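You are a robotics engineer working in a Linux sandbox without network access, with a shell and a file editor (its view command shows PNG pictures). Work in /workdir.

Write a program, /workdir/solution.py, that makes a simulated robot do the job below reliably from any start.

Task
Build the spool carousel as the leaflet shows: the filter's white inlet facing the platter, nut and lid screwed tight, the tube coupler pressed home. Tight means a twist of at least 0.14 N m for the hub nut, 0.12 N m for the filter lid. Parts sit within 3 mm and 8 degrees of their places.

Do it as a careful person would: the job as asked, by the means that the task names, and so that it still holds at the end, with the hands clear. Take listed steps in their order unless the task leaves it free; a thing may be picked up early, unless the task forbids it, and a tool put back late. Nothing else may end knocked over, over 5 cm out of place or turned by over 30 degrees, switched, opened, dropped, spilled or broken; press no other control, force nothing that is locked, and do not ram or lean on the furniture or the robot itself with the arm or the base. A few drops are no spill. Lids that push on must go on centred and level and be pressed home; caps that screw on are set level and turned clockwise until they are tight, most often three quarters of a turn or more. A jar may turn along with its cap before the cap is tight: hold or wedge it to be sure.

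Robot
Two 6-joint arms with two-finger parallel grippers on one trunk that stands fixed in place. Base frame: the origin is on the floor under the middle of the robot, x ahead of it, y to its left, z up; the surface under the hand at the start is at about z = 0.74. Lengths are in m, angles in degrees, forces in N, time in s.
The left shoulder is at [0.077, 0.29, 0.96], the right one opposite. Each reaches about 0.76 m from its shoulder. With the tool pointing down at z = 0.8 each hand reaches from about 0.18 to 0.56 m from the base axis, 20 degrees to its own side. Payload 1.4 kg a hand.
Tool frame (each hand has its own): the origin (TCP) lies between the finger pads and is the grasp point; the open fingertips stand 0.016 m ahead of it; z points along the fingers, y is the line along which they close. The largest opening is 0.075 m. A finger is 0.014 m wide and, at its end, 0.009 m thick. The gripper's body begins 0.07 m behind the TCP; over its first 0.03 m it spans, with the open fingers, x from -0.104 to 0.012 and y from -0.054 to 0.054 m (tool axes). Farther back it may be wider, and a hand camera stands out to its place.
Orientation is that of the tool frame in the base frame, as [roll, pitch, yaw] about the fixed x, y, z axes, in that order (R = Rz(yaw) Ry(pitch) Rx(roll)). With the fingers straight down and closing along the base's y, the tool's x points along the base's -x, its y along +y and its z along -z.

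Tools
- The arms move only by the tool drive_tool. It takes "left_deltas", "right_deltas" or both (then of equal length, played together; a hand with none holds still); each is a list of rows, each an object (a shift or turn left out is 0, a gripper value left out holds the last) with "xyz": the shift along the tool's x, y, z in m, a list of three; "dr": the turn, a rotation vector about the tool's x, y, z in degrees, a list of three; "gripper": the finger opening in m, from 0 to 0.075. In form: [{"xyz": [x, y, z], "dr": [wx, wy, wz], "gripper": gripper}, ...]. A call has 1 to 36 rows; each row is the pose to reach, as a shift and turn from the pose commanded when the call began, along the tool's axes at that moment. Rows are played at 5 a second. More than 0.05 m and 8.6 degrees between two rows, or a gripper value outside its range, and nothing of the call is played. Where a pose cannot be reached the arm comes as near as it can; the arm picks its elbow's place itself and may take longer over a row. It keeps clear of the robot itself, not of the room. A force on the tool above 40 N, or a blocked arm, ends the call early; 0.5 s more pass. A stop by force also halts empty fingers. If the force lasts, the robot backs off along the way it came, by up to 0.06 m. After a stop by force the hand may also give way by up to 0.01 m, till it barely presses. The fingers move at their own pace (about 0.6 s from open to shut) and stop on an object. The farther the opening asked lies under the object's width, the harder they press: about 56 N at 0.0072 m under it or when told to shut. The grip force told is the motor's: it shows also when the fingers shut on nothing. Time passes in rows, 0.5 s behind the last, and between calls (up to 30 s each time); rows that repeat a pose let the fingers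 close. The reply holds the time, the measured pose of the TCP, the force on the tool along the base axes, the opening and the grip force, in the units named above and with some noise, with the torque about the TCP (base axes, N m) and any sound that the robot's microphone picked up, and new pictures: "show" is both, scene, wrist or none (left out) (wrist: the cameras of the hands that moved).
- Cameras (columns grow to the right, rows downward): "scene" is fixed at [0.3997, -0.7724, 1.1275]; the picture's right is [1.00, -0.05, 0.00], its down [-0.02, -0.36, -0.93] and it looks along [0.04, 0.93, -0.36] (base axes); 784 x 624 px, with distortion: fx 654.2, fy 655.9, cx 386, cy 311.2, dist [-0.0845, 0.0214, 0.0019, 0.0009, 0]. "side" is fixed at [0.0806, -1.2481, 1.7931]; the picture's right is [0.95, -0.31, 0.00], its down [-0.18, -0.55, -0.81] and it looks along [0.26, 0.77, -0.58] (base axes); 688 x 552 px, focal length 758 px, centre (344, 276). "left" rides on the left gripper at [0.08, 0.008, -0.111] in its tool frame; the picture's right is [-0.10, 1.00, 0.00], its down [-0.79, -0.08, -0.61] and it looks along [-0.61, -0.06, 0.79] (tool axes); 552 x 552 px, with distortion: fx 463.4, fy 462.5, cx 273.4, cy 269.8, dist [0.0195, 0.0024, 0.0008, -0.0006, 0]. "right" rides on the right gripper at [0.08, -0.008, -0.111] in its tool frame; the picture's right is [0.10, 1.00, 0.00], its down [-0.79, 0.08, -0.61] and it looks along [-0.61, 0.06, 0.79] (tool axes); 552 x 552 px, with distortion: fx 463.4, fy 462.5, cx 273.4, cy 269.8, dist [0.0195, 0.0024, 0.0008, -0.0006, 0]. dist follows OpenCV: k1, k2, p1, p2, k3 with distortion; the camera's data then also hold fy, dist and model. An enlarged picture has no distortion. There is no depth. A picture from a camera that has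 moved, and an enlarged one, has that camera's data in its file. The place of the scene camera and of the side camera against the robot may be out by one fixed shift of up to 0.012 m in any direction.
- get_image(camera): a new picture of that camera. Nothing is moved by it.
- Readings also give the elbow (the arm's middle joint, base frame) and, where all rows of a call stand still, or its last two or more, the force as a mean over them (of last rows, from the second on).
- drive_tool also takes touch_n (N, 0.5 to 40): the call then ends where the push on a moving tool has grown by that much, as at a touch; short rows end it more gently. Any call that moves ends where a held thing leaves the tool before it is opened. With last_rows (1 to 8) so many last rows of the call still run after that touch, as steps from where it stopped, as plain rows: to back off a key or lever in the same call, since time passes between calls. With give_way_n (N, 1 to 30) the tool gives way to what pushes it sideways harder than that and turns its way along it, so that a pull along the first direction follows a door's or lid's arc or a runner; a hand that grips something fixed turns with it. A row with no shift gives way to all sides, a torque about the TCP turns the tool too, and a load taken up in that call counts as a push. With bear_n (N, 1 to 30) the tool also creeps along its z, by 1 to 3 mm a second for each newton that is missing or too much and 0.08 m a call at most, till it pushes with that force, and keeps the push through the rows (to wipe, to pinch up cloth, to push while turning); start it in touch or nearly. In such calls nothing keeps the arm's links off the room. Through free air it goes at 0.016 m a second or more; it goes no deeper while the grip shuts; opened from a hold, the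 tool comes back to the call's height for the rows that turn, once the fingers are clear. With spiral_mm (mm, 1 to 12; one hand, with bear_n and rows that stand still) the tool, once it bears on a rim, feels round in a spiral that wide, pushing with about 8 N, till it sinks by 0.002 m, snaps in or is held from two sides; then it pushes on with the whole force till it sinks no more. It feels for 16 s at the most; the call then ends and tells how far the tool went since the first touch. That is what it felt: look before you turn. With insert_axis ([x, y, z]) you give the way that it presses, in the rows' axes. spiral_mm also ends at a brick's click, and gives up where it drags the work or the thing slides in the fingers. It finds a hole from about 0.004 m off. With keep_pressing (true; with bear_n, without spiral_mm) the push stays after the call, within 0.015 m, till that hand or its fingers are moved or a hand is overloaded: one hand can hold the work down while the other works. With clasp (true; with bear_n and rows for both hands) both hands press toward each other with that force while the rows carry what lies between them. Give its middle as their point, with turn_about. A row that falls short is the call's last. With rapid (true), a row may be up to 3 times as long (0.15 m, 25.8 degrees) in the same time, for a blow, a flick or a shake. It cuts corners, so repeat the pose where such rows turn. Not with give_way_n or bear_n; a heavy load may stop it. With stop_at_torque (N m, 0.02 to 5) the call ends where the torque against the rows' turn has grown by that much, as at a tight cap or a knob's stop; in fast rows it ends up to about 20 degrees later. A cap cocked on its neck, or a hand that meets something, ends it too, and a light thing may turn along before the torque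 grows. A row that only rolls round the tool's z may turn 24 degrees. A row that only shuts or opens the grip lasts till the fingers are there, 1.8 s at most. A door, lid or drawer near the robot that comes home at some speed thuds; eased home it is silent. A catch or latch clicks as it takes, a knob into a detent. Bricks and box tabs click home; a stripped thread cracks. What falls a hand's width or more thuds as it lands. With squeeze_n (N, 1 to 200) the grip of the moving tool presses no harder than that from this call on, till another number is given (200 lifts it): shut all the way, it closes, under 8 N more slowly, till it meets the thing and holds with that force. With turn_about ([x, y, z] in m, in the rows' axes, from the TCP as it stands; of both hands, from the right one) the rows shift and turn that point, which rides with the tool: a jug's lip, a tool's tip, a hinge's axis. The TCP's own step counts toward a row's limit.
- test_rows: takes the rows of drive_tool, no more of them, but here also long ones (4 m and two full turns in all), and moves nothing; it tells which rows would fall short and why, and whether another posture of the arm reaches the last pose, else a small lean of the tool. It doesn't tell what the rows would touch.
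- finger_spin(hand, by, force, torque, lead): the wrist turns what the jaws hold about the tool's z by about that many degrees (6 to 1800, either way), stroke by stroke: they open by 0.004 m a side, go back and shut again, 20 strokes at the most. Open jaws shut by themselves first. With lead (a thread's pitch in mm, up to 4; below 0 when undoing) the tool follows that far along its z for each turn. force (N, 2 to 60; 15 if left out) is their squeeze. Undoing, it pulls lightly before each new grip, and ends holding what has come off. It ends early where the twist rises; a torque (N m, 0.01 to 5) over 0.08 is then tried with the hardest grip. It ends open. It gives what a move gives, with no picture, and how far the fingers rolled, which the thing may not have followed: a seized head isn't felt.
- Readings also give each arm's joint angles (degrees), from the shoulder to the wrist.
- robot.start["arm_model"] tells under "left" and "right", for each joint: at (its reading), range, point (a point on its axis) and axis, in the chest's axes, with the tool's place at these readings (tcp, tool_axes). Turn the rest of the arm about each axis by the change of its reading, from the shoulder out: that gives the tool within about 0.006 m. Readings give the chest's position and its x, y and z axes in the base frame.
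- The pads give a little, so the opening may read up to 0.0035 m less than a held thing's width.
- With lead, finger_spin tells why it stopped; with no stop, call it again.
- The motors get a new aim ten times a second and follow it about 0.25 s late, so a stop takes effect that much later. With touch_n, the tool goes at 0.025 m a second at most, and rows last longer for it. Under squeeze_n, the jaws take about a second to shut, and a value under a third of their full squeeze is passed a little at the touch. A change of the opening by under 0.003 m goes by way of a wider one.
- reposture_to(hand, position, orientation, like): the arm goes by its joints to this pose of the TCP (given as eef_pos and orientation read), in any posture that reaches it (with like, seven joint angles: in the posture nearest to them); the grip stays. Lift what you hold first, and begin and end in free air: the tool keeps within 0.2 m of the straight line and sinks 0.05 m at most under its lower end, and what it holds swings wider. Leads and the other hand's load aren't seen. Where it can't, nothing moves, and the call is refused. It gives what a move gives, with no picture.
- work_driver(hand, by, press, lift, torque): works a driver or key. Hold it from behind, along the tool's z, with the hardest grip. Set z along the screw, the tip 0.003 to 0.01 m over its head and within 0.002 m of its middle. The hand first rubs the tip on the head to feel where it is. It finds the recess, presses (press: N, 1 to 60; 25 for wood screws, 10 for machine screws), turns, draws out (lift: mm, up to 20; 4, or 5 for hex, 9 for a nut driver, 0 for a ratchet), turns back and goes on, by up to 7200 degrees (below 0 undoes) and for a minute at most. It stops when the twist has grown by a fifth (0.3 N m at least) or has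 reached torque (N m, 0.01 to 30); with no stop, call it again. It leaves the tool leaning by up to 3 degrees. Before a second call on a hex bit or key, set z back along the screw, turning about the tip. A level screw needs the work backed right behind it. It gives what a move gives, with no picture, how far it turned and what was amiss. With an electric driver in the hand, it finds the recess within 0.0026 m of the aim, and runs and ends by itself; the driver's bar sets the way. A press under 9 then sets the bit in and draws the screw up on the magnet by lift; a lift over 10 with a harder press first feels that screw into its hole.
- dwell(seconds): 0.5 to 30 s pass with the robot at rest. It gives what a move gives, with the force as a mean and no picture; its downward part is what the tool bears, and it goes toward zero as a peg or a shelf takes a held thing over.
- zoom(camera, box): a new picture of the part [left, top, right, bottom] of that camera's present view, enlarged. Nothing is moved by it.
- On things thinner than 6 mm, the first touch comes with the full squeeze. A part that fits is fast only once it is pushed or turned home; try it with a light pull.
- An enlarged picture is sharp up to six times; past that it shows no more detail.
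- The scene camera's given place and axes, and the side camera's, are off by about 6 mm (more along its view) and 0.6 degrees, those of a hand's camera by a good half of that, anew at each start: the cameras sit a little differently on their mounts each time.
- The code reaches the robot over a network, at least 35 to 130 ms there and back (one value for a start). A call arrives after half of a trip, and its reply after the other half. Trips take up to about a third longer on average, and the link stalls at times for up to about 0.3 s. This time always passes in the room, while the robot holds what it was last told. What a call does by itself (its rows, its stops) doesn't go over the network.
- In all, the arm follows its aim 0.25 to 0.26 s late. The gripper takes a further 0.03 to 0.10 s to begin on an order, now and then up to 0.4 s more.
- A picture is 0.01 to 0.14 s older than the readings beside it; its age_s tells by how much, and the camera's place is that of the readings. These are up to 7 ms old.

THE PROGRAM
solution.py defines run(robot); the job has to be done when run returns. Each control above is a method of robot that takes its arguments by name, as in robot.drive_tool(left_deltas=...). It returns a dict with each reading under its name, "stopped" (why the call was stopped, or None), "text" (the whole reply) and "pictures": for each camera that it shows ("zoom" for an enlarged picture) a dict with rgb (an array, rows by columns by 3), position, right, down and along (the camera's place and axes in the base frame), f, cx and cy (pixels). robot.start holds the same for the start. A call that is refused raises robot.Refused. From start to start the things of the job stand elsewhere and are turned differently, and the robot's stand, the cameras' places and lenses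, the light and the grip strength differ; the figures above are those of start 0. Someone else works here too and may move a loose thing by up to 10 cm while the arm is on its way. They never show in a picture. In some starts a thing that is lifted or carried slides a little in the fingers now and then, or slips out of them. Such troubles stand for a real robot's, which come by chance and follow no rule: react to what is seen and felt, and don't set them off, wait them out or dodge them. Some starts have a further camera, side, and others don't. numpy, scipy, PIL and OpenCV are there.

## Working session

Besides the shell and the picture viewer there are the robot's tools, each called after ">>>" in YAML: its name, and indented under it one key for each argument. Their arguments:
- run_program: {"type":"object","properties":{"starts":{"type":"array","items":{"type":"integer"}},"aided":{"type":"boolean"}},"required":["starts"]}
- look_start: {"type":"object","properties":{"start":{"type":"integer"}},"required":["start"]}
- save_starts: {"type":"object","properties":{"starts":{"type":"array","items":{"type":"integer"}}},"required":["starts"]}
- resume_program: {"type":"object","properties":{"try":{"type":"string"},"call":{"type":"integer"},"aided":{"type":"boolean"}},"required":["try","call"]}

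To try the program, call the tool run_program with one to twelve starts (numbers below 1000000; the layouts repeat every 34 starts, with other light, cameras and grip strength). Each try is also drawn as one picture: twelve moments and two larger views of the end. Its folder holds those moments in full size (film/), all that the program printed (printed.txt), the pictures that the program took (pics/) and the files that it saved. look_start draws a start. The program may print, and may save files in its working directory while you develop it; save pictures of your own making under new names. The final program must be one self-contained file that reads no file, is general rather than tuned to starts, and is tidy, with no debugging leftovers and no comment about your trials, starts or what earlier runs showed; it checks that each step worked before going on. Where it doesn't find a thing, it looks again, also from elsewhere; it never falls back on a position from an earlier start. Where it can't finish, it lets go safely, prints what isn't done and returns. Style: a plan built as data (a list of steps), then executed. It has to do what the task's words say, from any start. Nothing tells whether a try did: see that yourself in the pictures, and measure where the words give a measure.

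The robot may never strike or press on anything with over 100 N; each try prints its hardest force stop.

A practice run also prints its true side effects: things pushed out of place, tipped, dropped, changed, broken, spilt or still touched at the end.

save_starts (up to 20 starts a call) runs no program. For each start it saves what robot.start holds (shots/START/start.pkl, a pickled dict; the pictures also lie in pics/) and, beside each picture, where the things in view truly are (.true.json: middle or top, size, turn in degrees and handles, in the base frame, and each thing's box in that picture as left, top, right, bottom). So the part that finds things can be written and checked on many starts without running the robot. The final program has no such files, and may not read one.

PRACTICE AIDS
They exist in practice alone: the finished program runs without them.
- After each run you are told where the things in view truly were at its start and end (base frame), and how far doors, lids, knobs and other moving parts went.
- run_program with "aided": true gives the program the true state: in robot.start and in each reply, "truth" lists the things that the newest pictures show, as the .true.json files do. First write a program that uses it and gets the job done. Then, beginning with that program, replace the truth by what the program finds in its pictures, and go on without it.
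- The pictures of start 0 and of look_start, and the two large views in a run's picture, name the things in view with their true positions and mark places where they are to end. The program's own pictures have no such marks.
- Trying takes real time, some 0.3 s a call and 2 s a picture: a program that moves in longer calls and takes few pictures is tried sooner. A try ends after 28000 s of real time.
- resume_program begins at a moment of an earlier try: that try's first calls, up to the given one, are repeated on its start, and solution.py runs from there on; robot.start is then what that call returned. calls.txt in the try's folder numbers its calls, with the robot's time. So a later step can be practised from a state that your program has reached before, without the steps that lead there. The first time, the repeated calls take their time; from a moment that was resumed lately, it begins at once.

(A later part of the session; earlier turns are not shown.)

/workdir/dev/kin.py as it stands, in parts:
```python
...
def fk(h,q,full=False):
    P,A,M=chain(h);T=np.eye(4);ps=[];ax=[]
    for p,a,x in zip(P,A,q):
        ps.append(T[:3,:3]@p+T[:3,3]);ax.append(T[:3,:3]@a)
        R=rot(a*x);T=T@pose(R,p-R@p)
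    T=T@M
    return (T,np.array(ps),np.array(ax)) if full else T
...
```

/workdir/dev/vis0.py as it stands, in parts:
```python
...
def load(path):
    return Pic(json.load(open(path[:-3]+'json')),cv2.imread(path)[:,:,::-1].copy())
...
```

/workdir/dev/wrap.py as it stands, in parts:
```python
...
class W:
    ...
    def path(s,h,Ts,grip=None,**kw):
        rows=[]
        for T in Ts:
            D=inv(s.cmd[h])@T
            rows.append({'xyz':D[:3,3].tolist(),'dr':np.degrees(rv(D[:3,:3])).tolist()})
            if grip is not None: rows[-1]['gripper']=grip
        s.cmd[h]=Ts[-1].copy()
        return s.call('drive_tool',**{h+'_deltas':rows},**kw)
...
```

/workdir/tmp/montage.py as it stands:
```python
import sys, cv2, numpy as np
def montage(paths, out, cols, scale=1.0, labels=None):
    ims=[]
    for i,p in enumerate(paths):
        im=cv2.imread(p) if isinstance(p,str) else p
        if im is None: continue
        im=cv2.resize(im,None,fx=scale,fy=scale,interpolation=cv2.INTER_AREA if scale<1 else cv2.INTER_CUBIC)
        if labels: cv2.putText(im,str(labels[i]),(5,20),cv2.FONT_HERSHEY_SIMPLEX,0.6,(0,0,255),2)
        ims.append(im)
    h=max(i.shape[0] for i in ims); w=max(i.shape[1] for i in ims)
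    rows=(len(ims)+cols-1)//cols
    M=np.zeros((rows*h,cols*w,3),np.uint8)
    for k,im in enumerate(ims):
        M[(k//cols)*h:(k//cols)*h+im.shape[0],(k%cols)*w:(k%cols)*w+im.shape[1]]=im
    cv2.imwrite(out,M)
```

View /workdir/tmp/a.png

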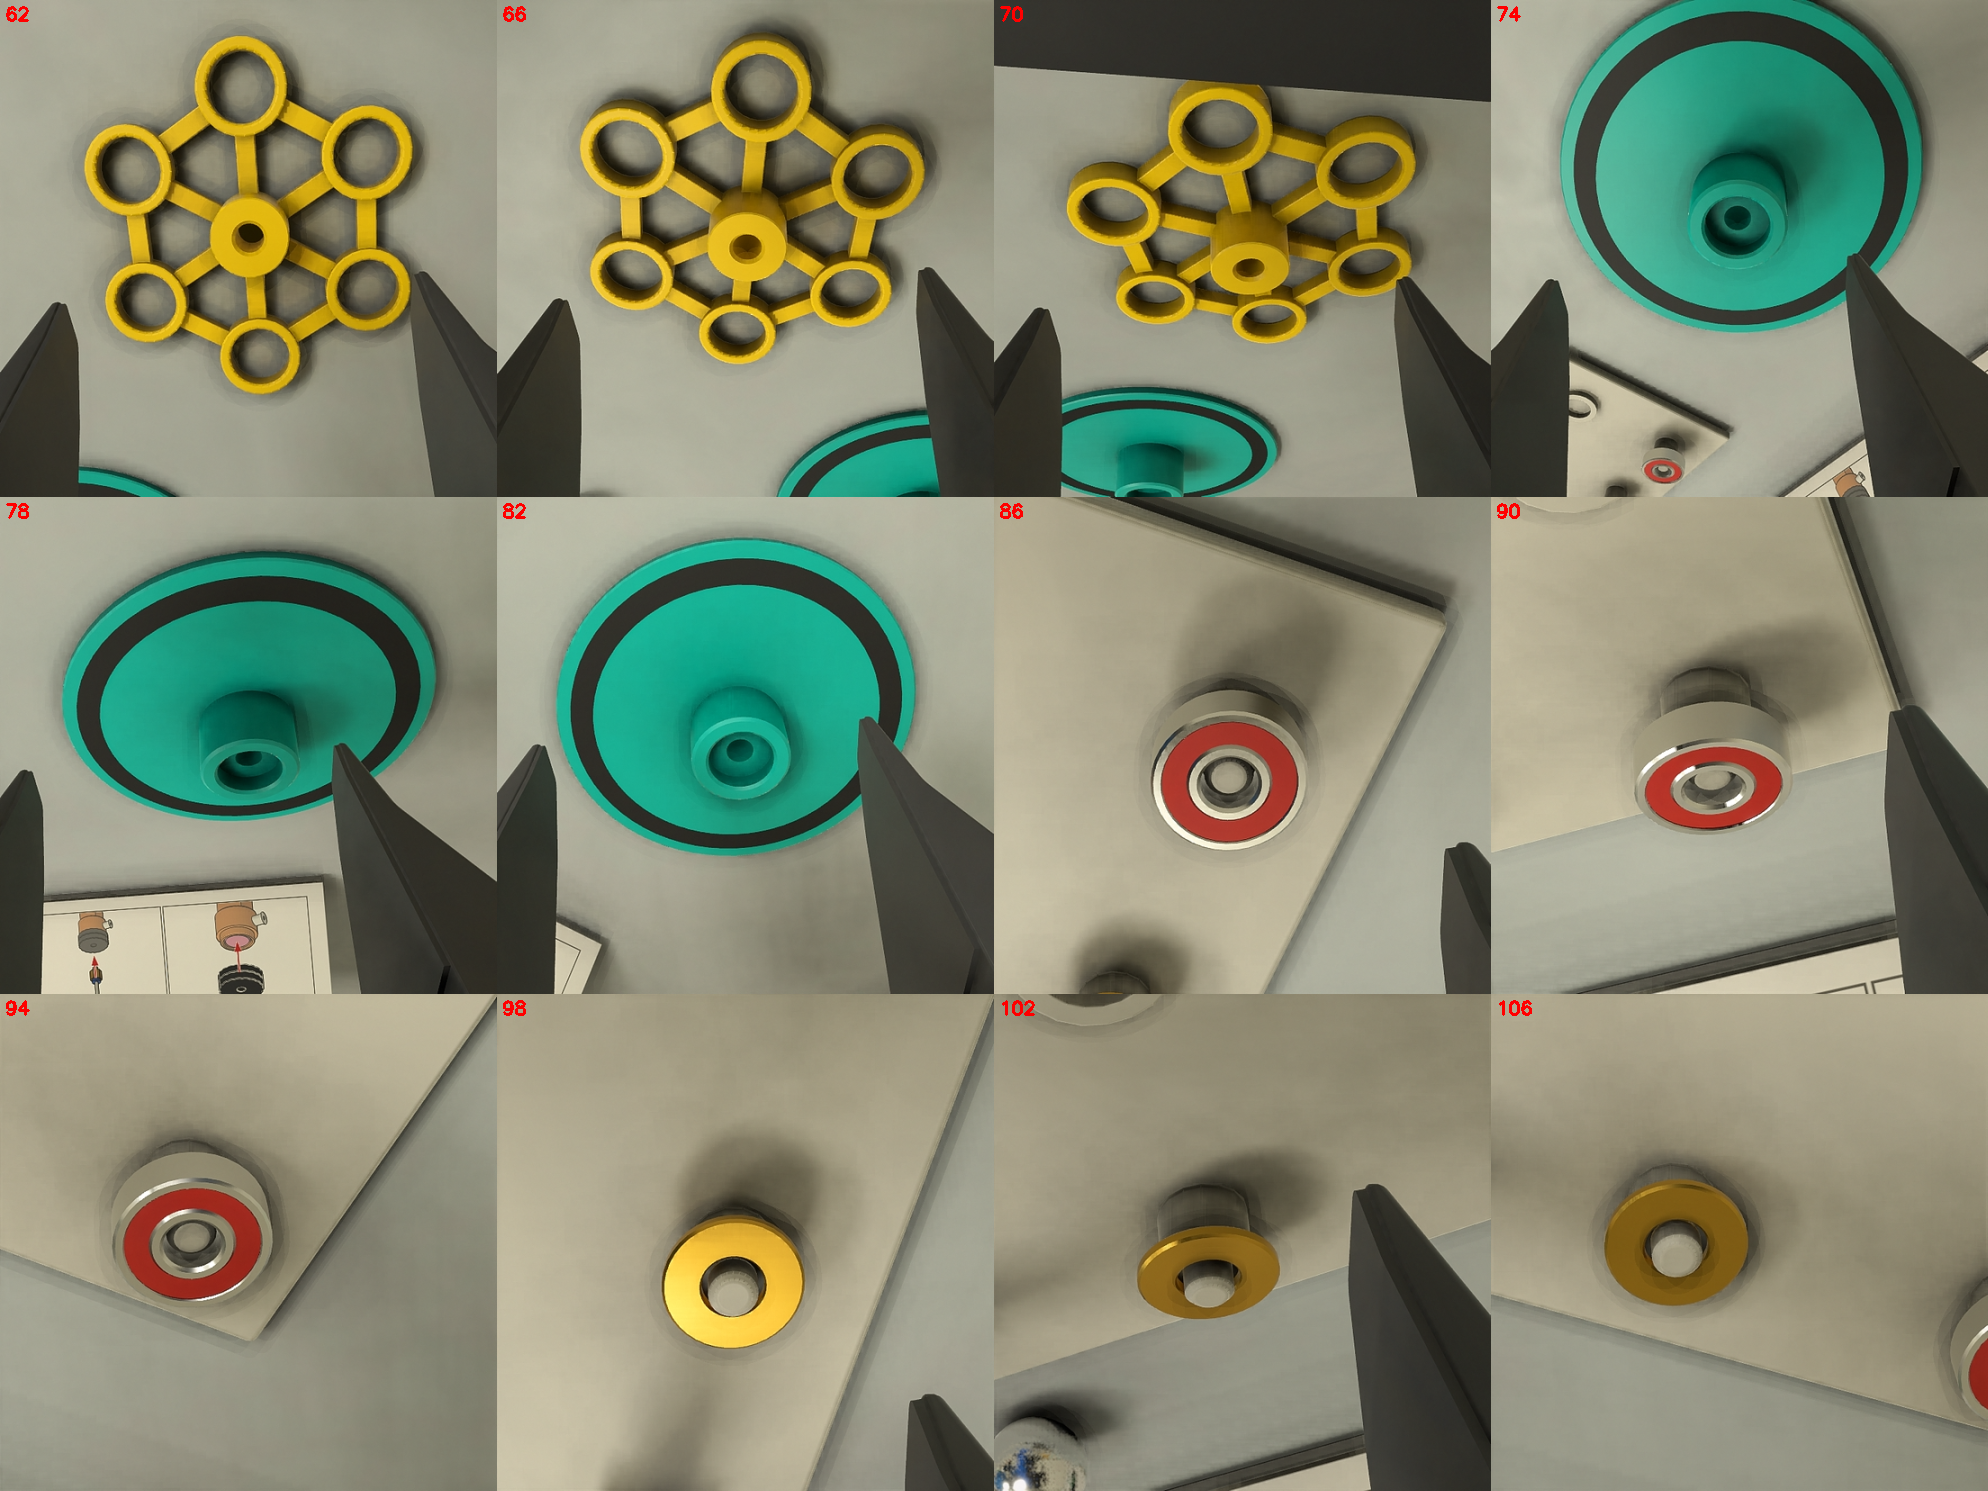

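View /workdir/tmp/b.png

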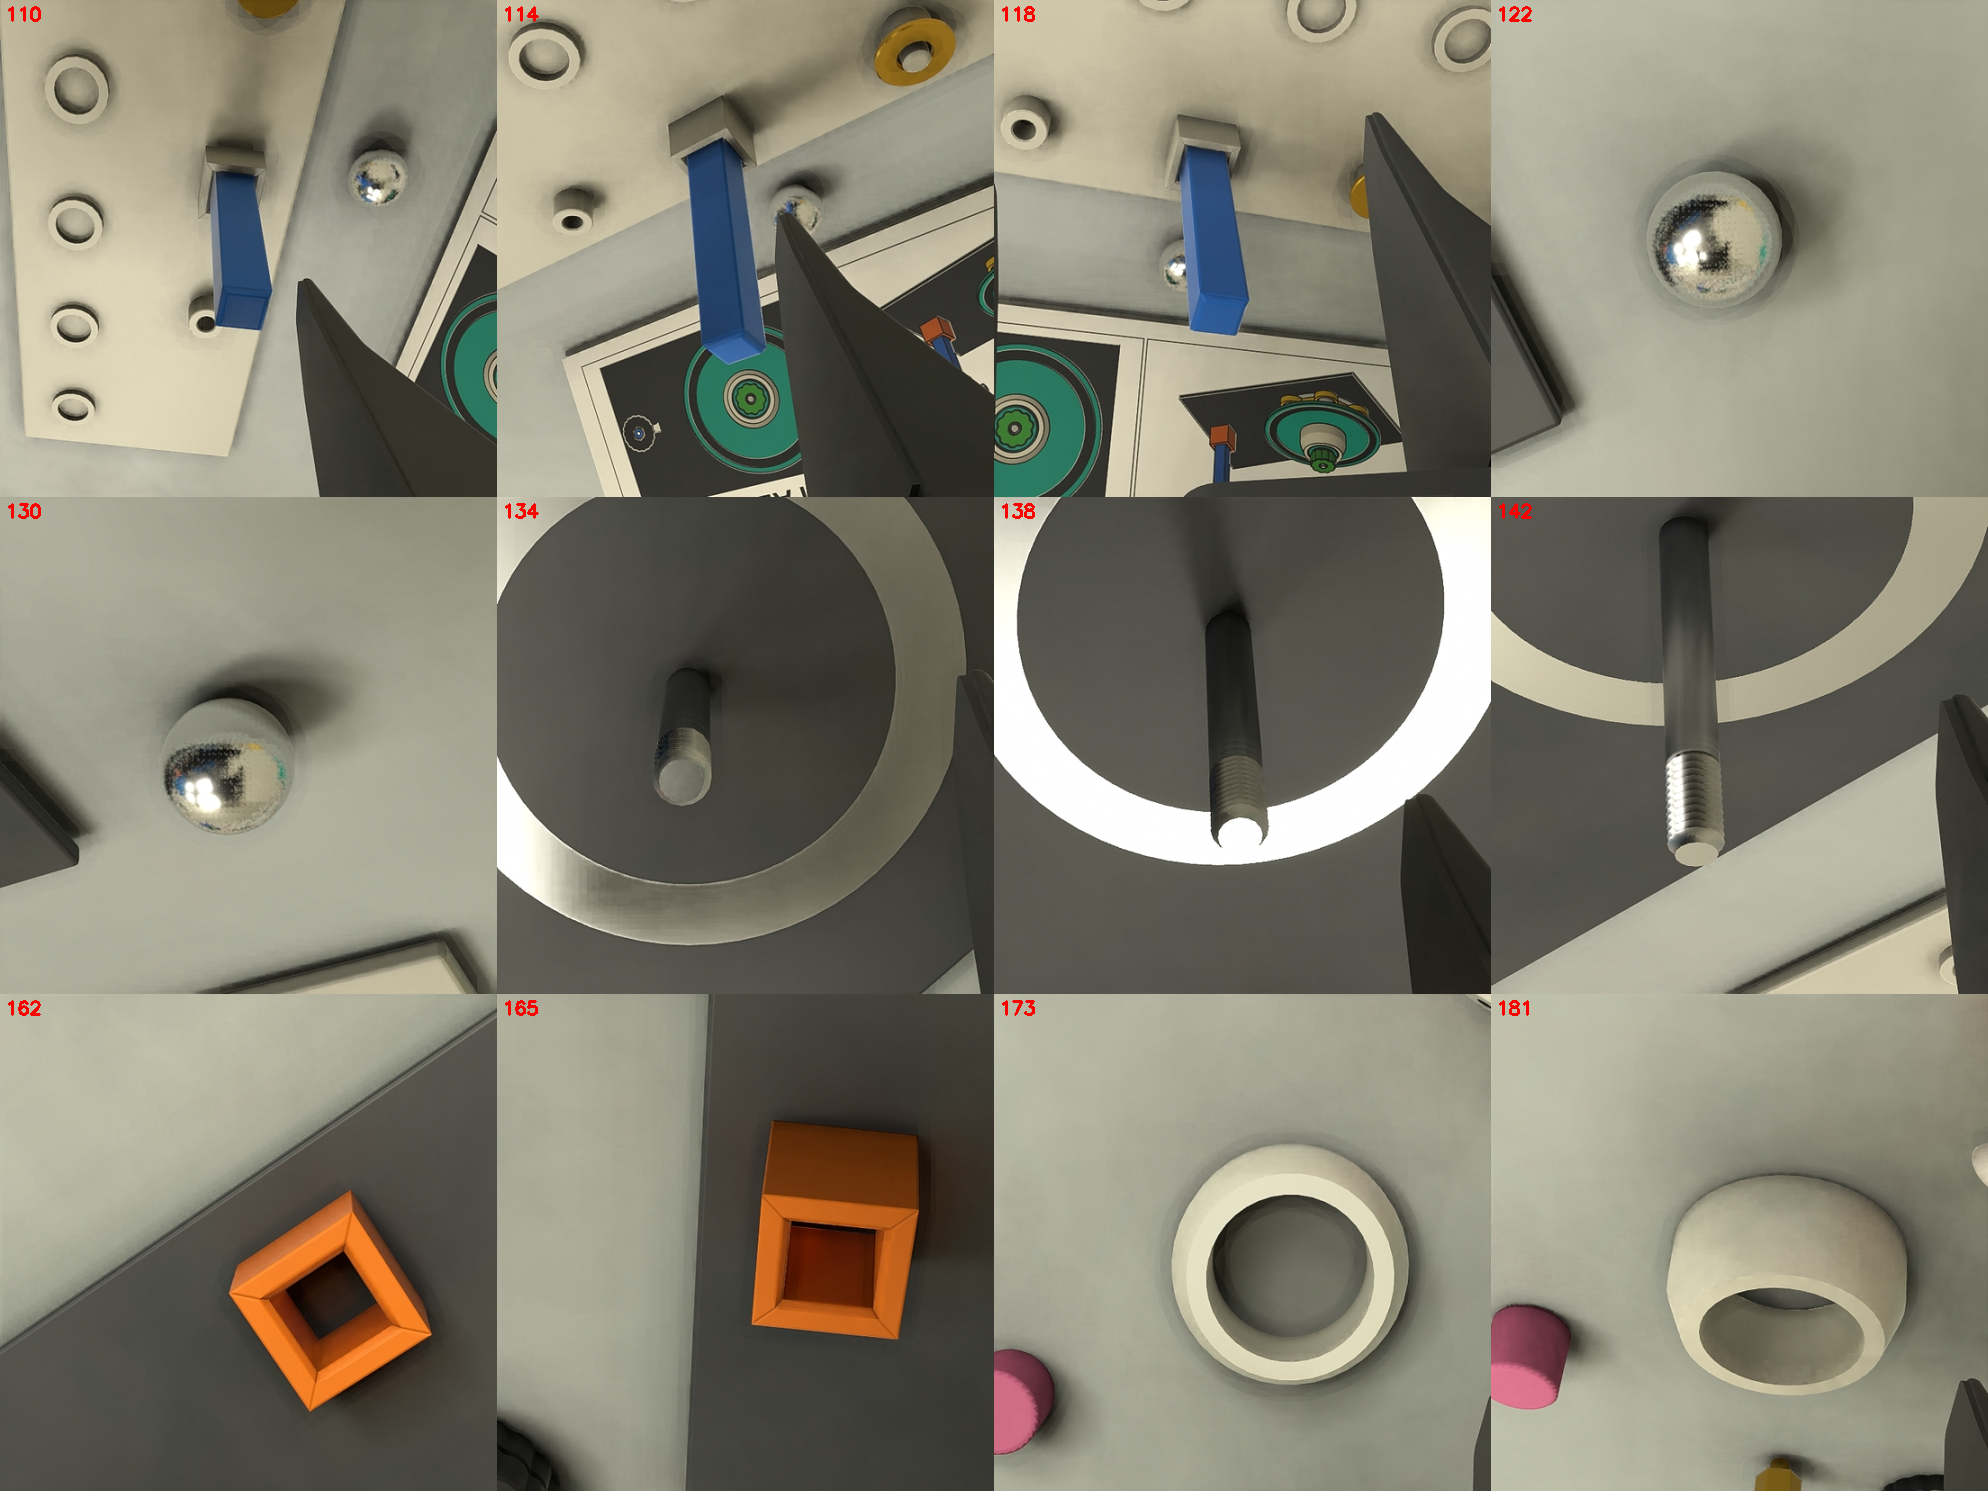

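View /workdir/tmp/c.png

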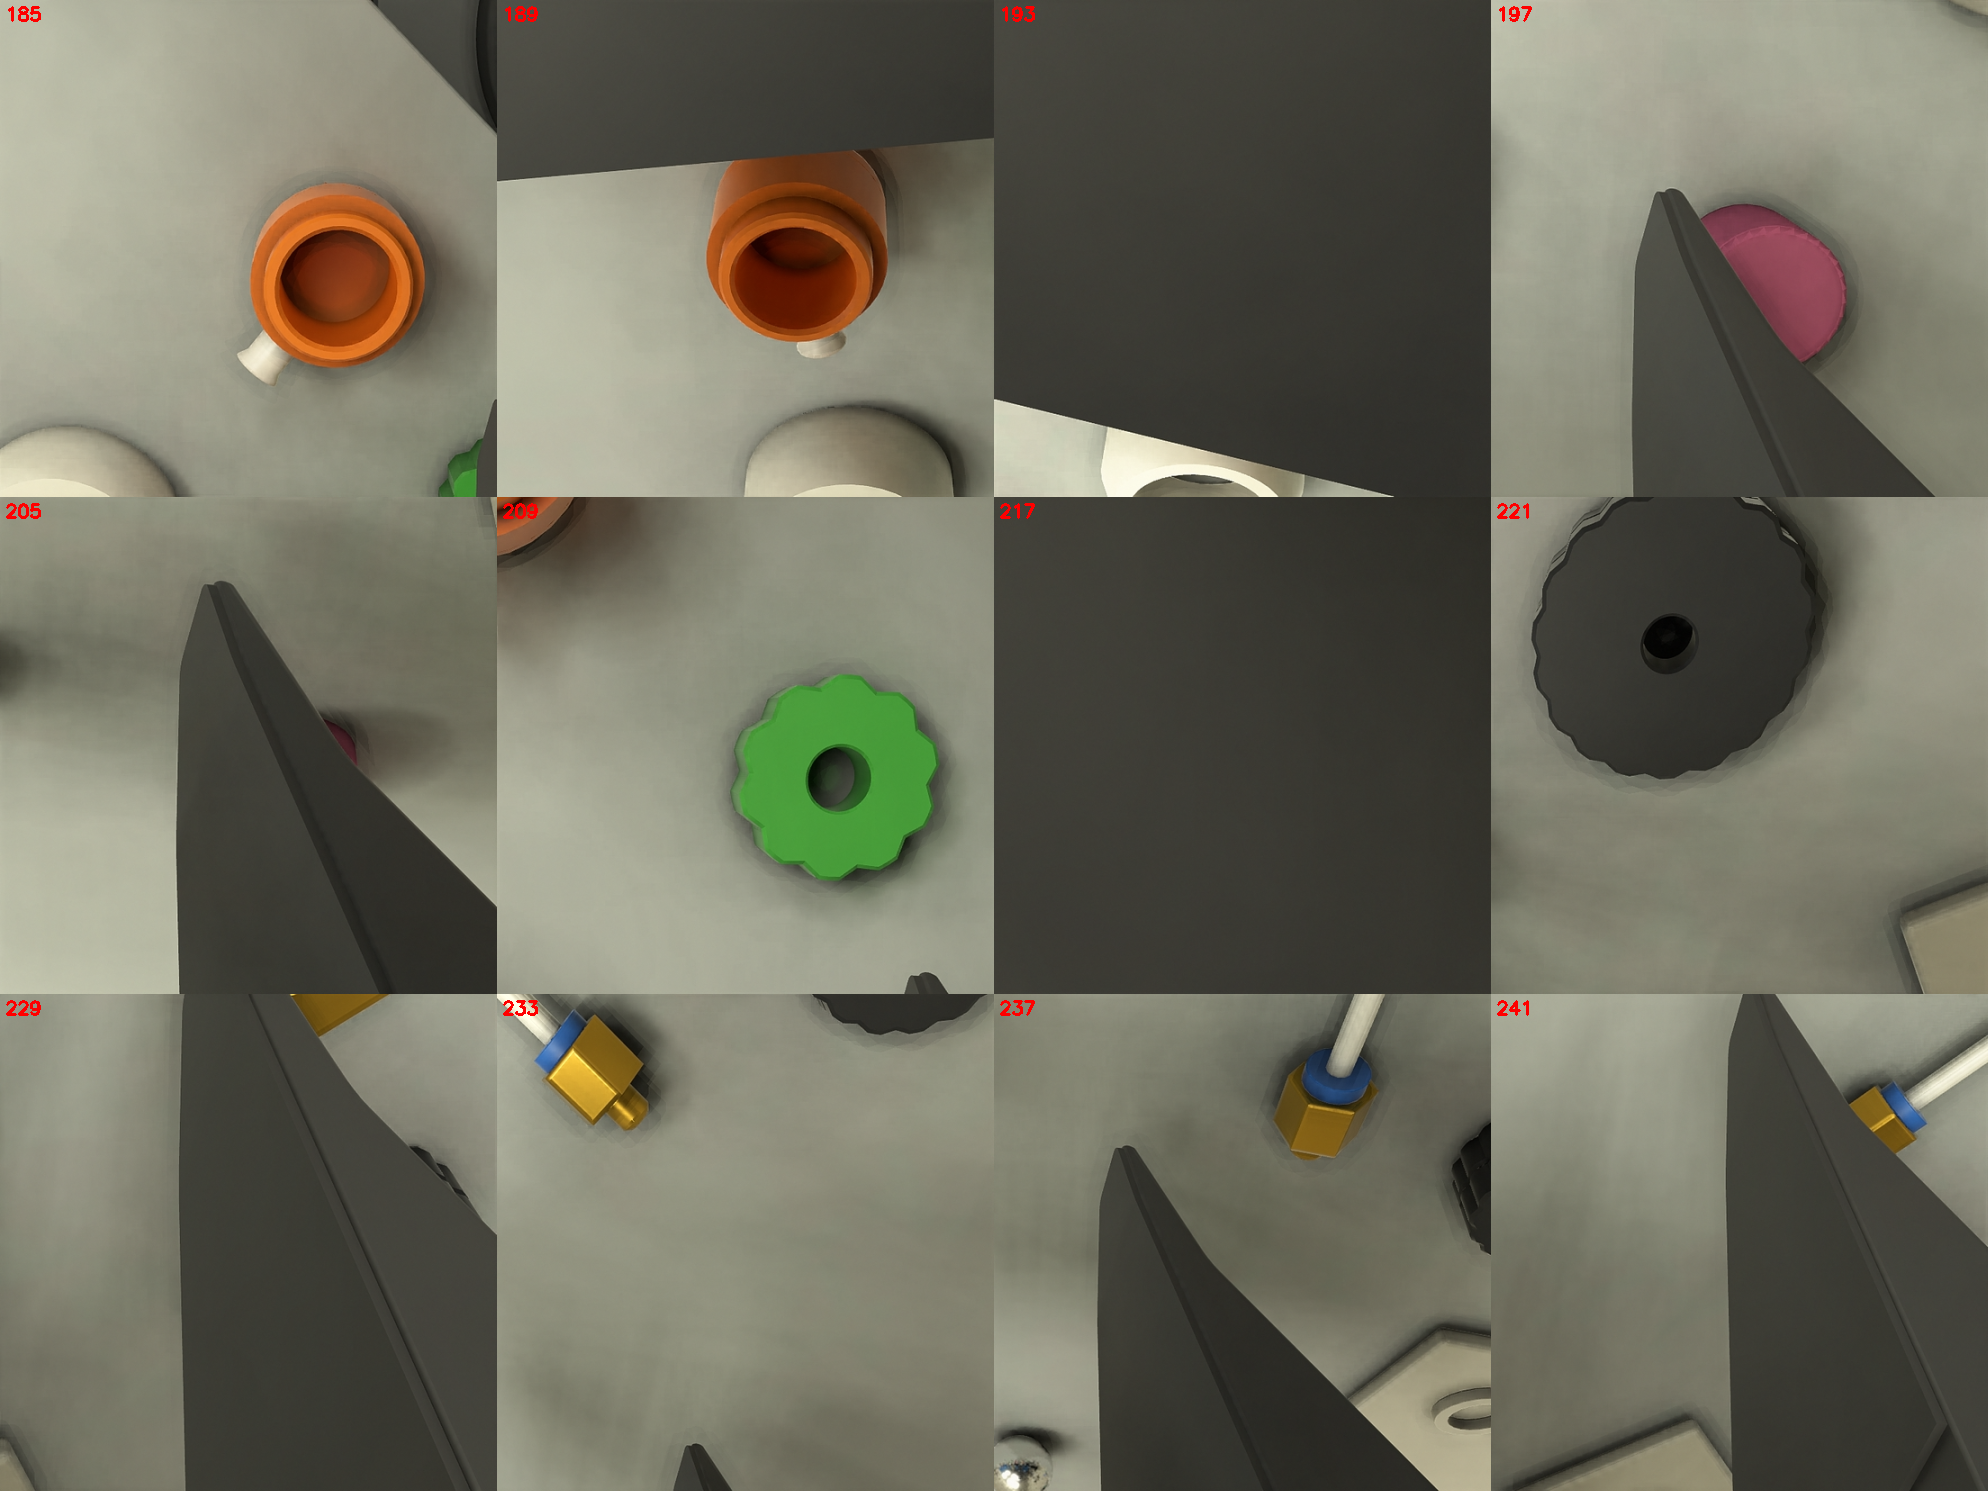

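```bash
mkdir -p /workdir/src && cd /workdir/src && cat > a_geometry.py <<'E'
"""Builds the spool carousel with two soft arms that are guided by their hand cameras.

The arms first calibrate themselves on the carousel's base plate and survey the table. Then the
steps of PLAN are carried out in order: each part is found, picked up, measured in the fingers,
lined up with its place, put there and checked in a fresh picture.

Lengths are in metres and angles in radians unless a name or a docstring says otherwise.
"""
from dataclasses import dataclass, field

import cv2
import numpy as np
from scipy.optimize import least_squares
from scipy.spatial import ConvexHull
from scipy.spatial.transform import Rotation

MM = 1e-3
DEG = np.pi / 180
TABLE = 0.74
UP = np.array([0.0, 0.0, 1.0])


class Trouble(Exception):
    """Something did not go as it should; the step may be tried again."""


# ---------------------------------------------------------------------------------------------
# Poses
# ---------------------------------------------------------------------------------------------

def rot(vector):
    """Rotation matrix of a rotation vector."""
    return cv2.Rodrigues(np.array(vector, float))[0]


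def rotvec(R):
    return Rotation.from_matrix(R[:3, :3]).as_rotvec()


def pose(R=None, p=(0, 0, 0)):
    T = np.eye(4)
    if R is not None:
        T[:3, :3] = R
    T[:3, 3] = p
    return T


def inv(T):
    return pose(T[:3, :3].T, -T[:3, :3].T @ T[:3, 3])


def apply(T, points):
    return np.asarray(points, float) @ T[:3, :3].T + T[:3, 3]


def unit(v):
    return v / (np.linalg.norm(v, axis=-1, keepdims=True) + 1e-12)


def spin(angle):
    return pose(rot(UP * angle))


def shifted(T, shift):
    return pose(T[:3, :3], T[:3, 3] + shift)


def raised(T, height):
    return shifted(T, UP * height)


def nudged(T, step):
    """T shifted by step[:3] and turned about its own origin by step[3:], both along outer axes."""
    return pose(rot(step[3:]) @ T[:3, :3], T[:3, 3] + step[:3])


def difference(T, origin):
    """The step that nudges `origin` into T."""
    return np.r_[T[:3, 3] - origin[:3, 3], rotvec(T[:3, :3] @ origin[:3, :3].T)]


def heading(T):
    return np.arctan2(T[1, 0] - T[0, 1], T[0, 0] + T[1, 1])


def wrap(angle, period=2 * np.pi):
    return (angle + period / 2) % period - period / 2


def angle_between(a, b):
    return np.arccos(np.clip(unit(a) @ unit(b), -1, 1))


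def swing(a, b):
    """The smallest rotation that turns direction a into direction b."""
    return rot(unit(np.cross(a, b)) * angle_between(a, b))


def apart(A, B):
    """Distance between two poses, seen from above."""
    return np.linalg.norm(A[:2, 3] - B[:2, 3])


def tool_pose(point, yaw, pitch):
    """Fingers down, closing level; a positive pitch points them towards `yaw`, away from the camera."""
    return pose(rot(UP * yaw) @ rot([0, -pitch, 0]) @ np.diag([-1.0, 1.0, -1.0]), point)


# ---------------------------------------------------------------------------------------------
# Kinematics
# ---------------------------------------------------------------------------------------------

LIMITS = np.array([[-148, 173], [-88, 118], [2, 175], [-88, 88], [2, 178], [-118, 118]]) * DEG


class Chain:
    """The six joints of one arm; `side` is 1 for the left arm and -1 for the right one."""

    def __init__(self, side):
        self.side = side
        self.shoulder = np.array([0.06, 0.3 * side, 0.96])
        self.points = self.shoulder + np.array([
            [0, 0, -0.0409], [0.02, 0, 0], [0.02, 0, 0.264], [-0.04, 0, 0.509],
            [-0.0795, 0, 0.583], [-0.04, -0.0353 * side, 0.583]])
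        self.axes = np.array([[0, 0, -side], [0, 1, 0], [0, 1, 0], [0, 1, 0], [-side, 0, 0], [0, 1, 0]], float)
        self.tool = pose([[1, 0, 0], [0, 0, -side], [0, side, 0]], self.shoulder + [0.004, -0.1663 * side, 0.583])

    def frames(self, q):
        """The tool's pose, and a point and the direction of each joint's axis."""
        T, points, axes = np.eye(4), [], []
        for point, axis, angle in zip(self.points, self.axes, q):
            points.append(apply(T, point))
            axes.append(T[:3, :3] @ axis)
            R = rot(axis * angle)
            T = T @ pose(R, point - R @ point)
        return T @ self.tool, np.array(points), np.array(axes)

    def forward(self, q):
        return self.frames(q)[0]

    def jacobian(self, q, point):
        _, points, axes = self.frames(q)
        return np.r_[np.cross(axes, point - points).T, axes.T]

    def gravity(self, q):
        """Rough torque of the arm's own weight on each joint."""
        T, points, axes = self.frames(q)
        centres = np.array([points[0], (points[1] + points[2]) / 2, (points[2] + points[3]) / 2,
                            points[4], points[5], apply(T, [-0.044, 0, -0.08])])
        weights = np.outer([0, 1.4, 1.0, 0.45, 0.35, 0.7], -9.81 * UP)
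        return np.array([axes[j] @ np.cross(centres[j:] - points[j], weights[j:]).sum(0) for j in range(6)])

    def inverse(self, T):
        """Joint angles for one tool pose or for an array of them; NaN where it is out of reach."""
        R = T[..., :3, :3]
        wrist = T[..., :3, 3] - R @ [0.044, 0, 0.1663] - self.shoulder
        azimuth = np.arctan2(wrist[..., 1], wrist[..., 0])
        c, s = np.cos(azimuth)[..., None], np.sin(azimuth)[..., None]
        out, across, up = c * R[..., 0, :] + s * R[..., 1, :], c * R[..., 1, :] - s * R[..., 0, :], R[..., 2, :]
        q5 = np.arccos(np.clip(-self.side * across[..., 2], -1, 1))
        slope = np.arctan2(out[..., 2], up[..., 2])
        u = np.hypot(wrist[..., 0], wrist[..., 1]) - 0.02 - 0.074 * np.sin(slope)
        w = wrist[..., 2] - 0.074 * np.cos(slope)
        upper, fore, crank = 0.264, np.hypot(0.06, 0.245), np.arctan2(0.06, 0.245)
        cosine = (u * u + w * w - upper ** 2 - fore ** 2) / (2 * upper * fore)
        bend = np.arccos(np.where(abs(cosine) <= 1, cosine, np.nan))
        q2 = np.arctan2(u, w) - np.arctan2(fore * np.sin(bend), upper + fore * np.cos(bend))
        x_out = np.cos(slope) * out[..., 0] - np.sin(slope) * up[..., 0]
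        x_up = np.sin(slope) * out[..., 0] + np.cos(slope) * up[..., 0]
        q6 = np.arctan2(-self.side * np.sin(q5) * across[..., 0] - np.cos(q5) * x_up, x_out)
        return np.stack([-self.side * azimuth, q2, bend + crank, wrap(slope - q2 - bend - crank), q5, q6], -1)

    @staticmethod
    def room(q):
        """How far the joints are from their limits and from a straight elbow."""
        margin = np.minimum(q - LIMITS[:, 0], LIMITS[:, 1] - q).min(-1)
        return np.nan_to_num(np.minimum(margin, q[..., 2] - 24 * DEG), nan=-1.0)
E
cat > /workdir/dev/lib.py <<'E'
"""loads the src files into one namespace (development only)"""
import glob,os,sys,pickle,time
sys.path.insert(0,'/workdir/tmp')
from montage import montage
for _f in sorted(glob.glob('/workdir/src/[a-y]_*.py')):
    exec(compile(open(_f).read(),_f,'exec'),globals())
np.set_printoptions(precision=2,suppress=True,linewidth=190)
E
cd /workdir/dev && python3 - <<'E'
from lib import *
import kin
rng=np.random.default_rng(0)
for s,h in((1,'left'),(-1,'right')):
    c=Chain(s);Q=np.array([30,40,80,30,90,0])*DEG+rng.uniform(-1,1,(200,6))*np.array([50,30,40,50,60,110])*DEG
    T=np.array([c.forward(q) for q in Q]);print(abs(T-np.array([kin.fk(h,q) for q in Q])).max(), np.nanmedian(abs(c.inverse(T)-Q).max(1)),(abs(c.inverse(T)-Q).max(1)<1e-6).mean(), c.inverse(T[0])-Q[0])
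import json
R={}
for i in range(34):
    th={}
    for f in glob.glob(f'../shots/{i}/pics/*.true.json'):
        for t in json.load(open(f))['things']: th[(t['name'],tuple(t['centre']))]=t
    for (n,c),t in th.items():
        R.setdefault(n,[]).append((min(np.hypot(c[0]-.06,abs(c[1])-.3),9),i,c))
for n,v in R.items():
    v.sort(reverse=True);print(n,len(v),' '.join('%.2f(%d)'%x[:2] for x in v[:7]),'med %.2f min %.2f'%(v[len(v)//2][0],v[-1][0]))
E
```

```text
1.1102230246251565e-15 1.5543122344752192e-15 1.0 [-0. -0.  0. -0. -0.  0.]
9.992007221626409e-16 1.5265566588595902e-15 1.0 [-0. -0.  0. -0. -0. -0.]
carousel base 34 0.43(28) 0.42(20) 0.42(22) 0.42(15) 0.41(19) 0.41(0) 0.41(1) med 0.37 min 0.31
ball cage 34 0.36(17) 0.36(22) 0.34(19) 0.34(14) 0.33(23) 0.33(20) 0.33(15) med 0.29 min 0.21
steel ball 203 0.65(15) 0.64(22) 0.62(30) 0.62(2) 0.62(1) 0.61(18) 0.61(2) med 0.43 min 0.23
spool platter 34 0.62(1) 0.58(23) 0.57(2) 0.55(0) 0.55(22) 0.53(8) 0.52(17) med 0.46 min 0.35
ball bearing 34 0.60(21) 0.57(18) 0.56(20) 0.56(23) 0.55(22) 0.55(15) 0.54(17) med 0.51 min 0.45
hub adapter 34 0.55(6) 0.53(29) 0.53(33) 0.49(22) 0.47(28) 0.45(25) 0.42(18) med 0.33 min 0.21
brass washer 34 0.62(21) 0.58(18) 0.58(20) 0.57(22) 0.56(23) 0.56(17) 0.56(15) med 0.53 min 0.47
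filter post 34 0.60(18) 0.60(20) 0.60(21) 0.59(22) 0.58(17) 0.58(15) 0.58(11) med 0.54 min 0.48
filter housing 34 0.61(29) 0.51(30) 0.50(2) 0.48(18) 0.47(4) 0.46(23) 0.45(11) med 0.35 min 0.16
felt wiper 34 0.61(22) 0.60(2) 0.56(0) 0.55(26) 0.54(20) 0.54(15) 0.53(24) med 0.41 min 0.27
hub nut 34 0.60(8) 0.55(3) 0.50(5) 0.49(29) 0.46(4) 0.46(14) 0.45(26) med 0.36 min 0.17
filter lid 1 0.35(24) med 0.35 min 0.35
```

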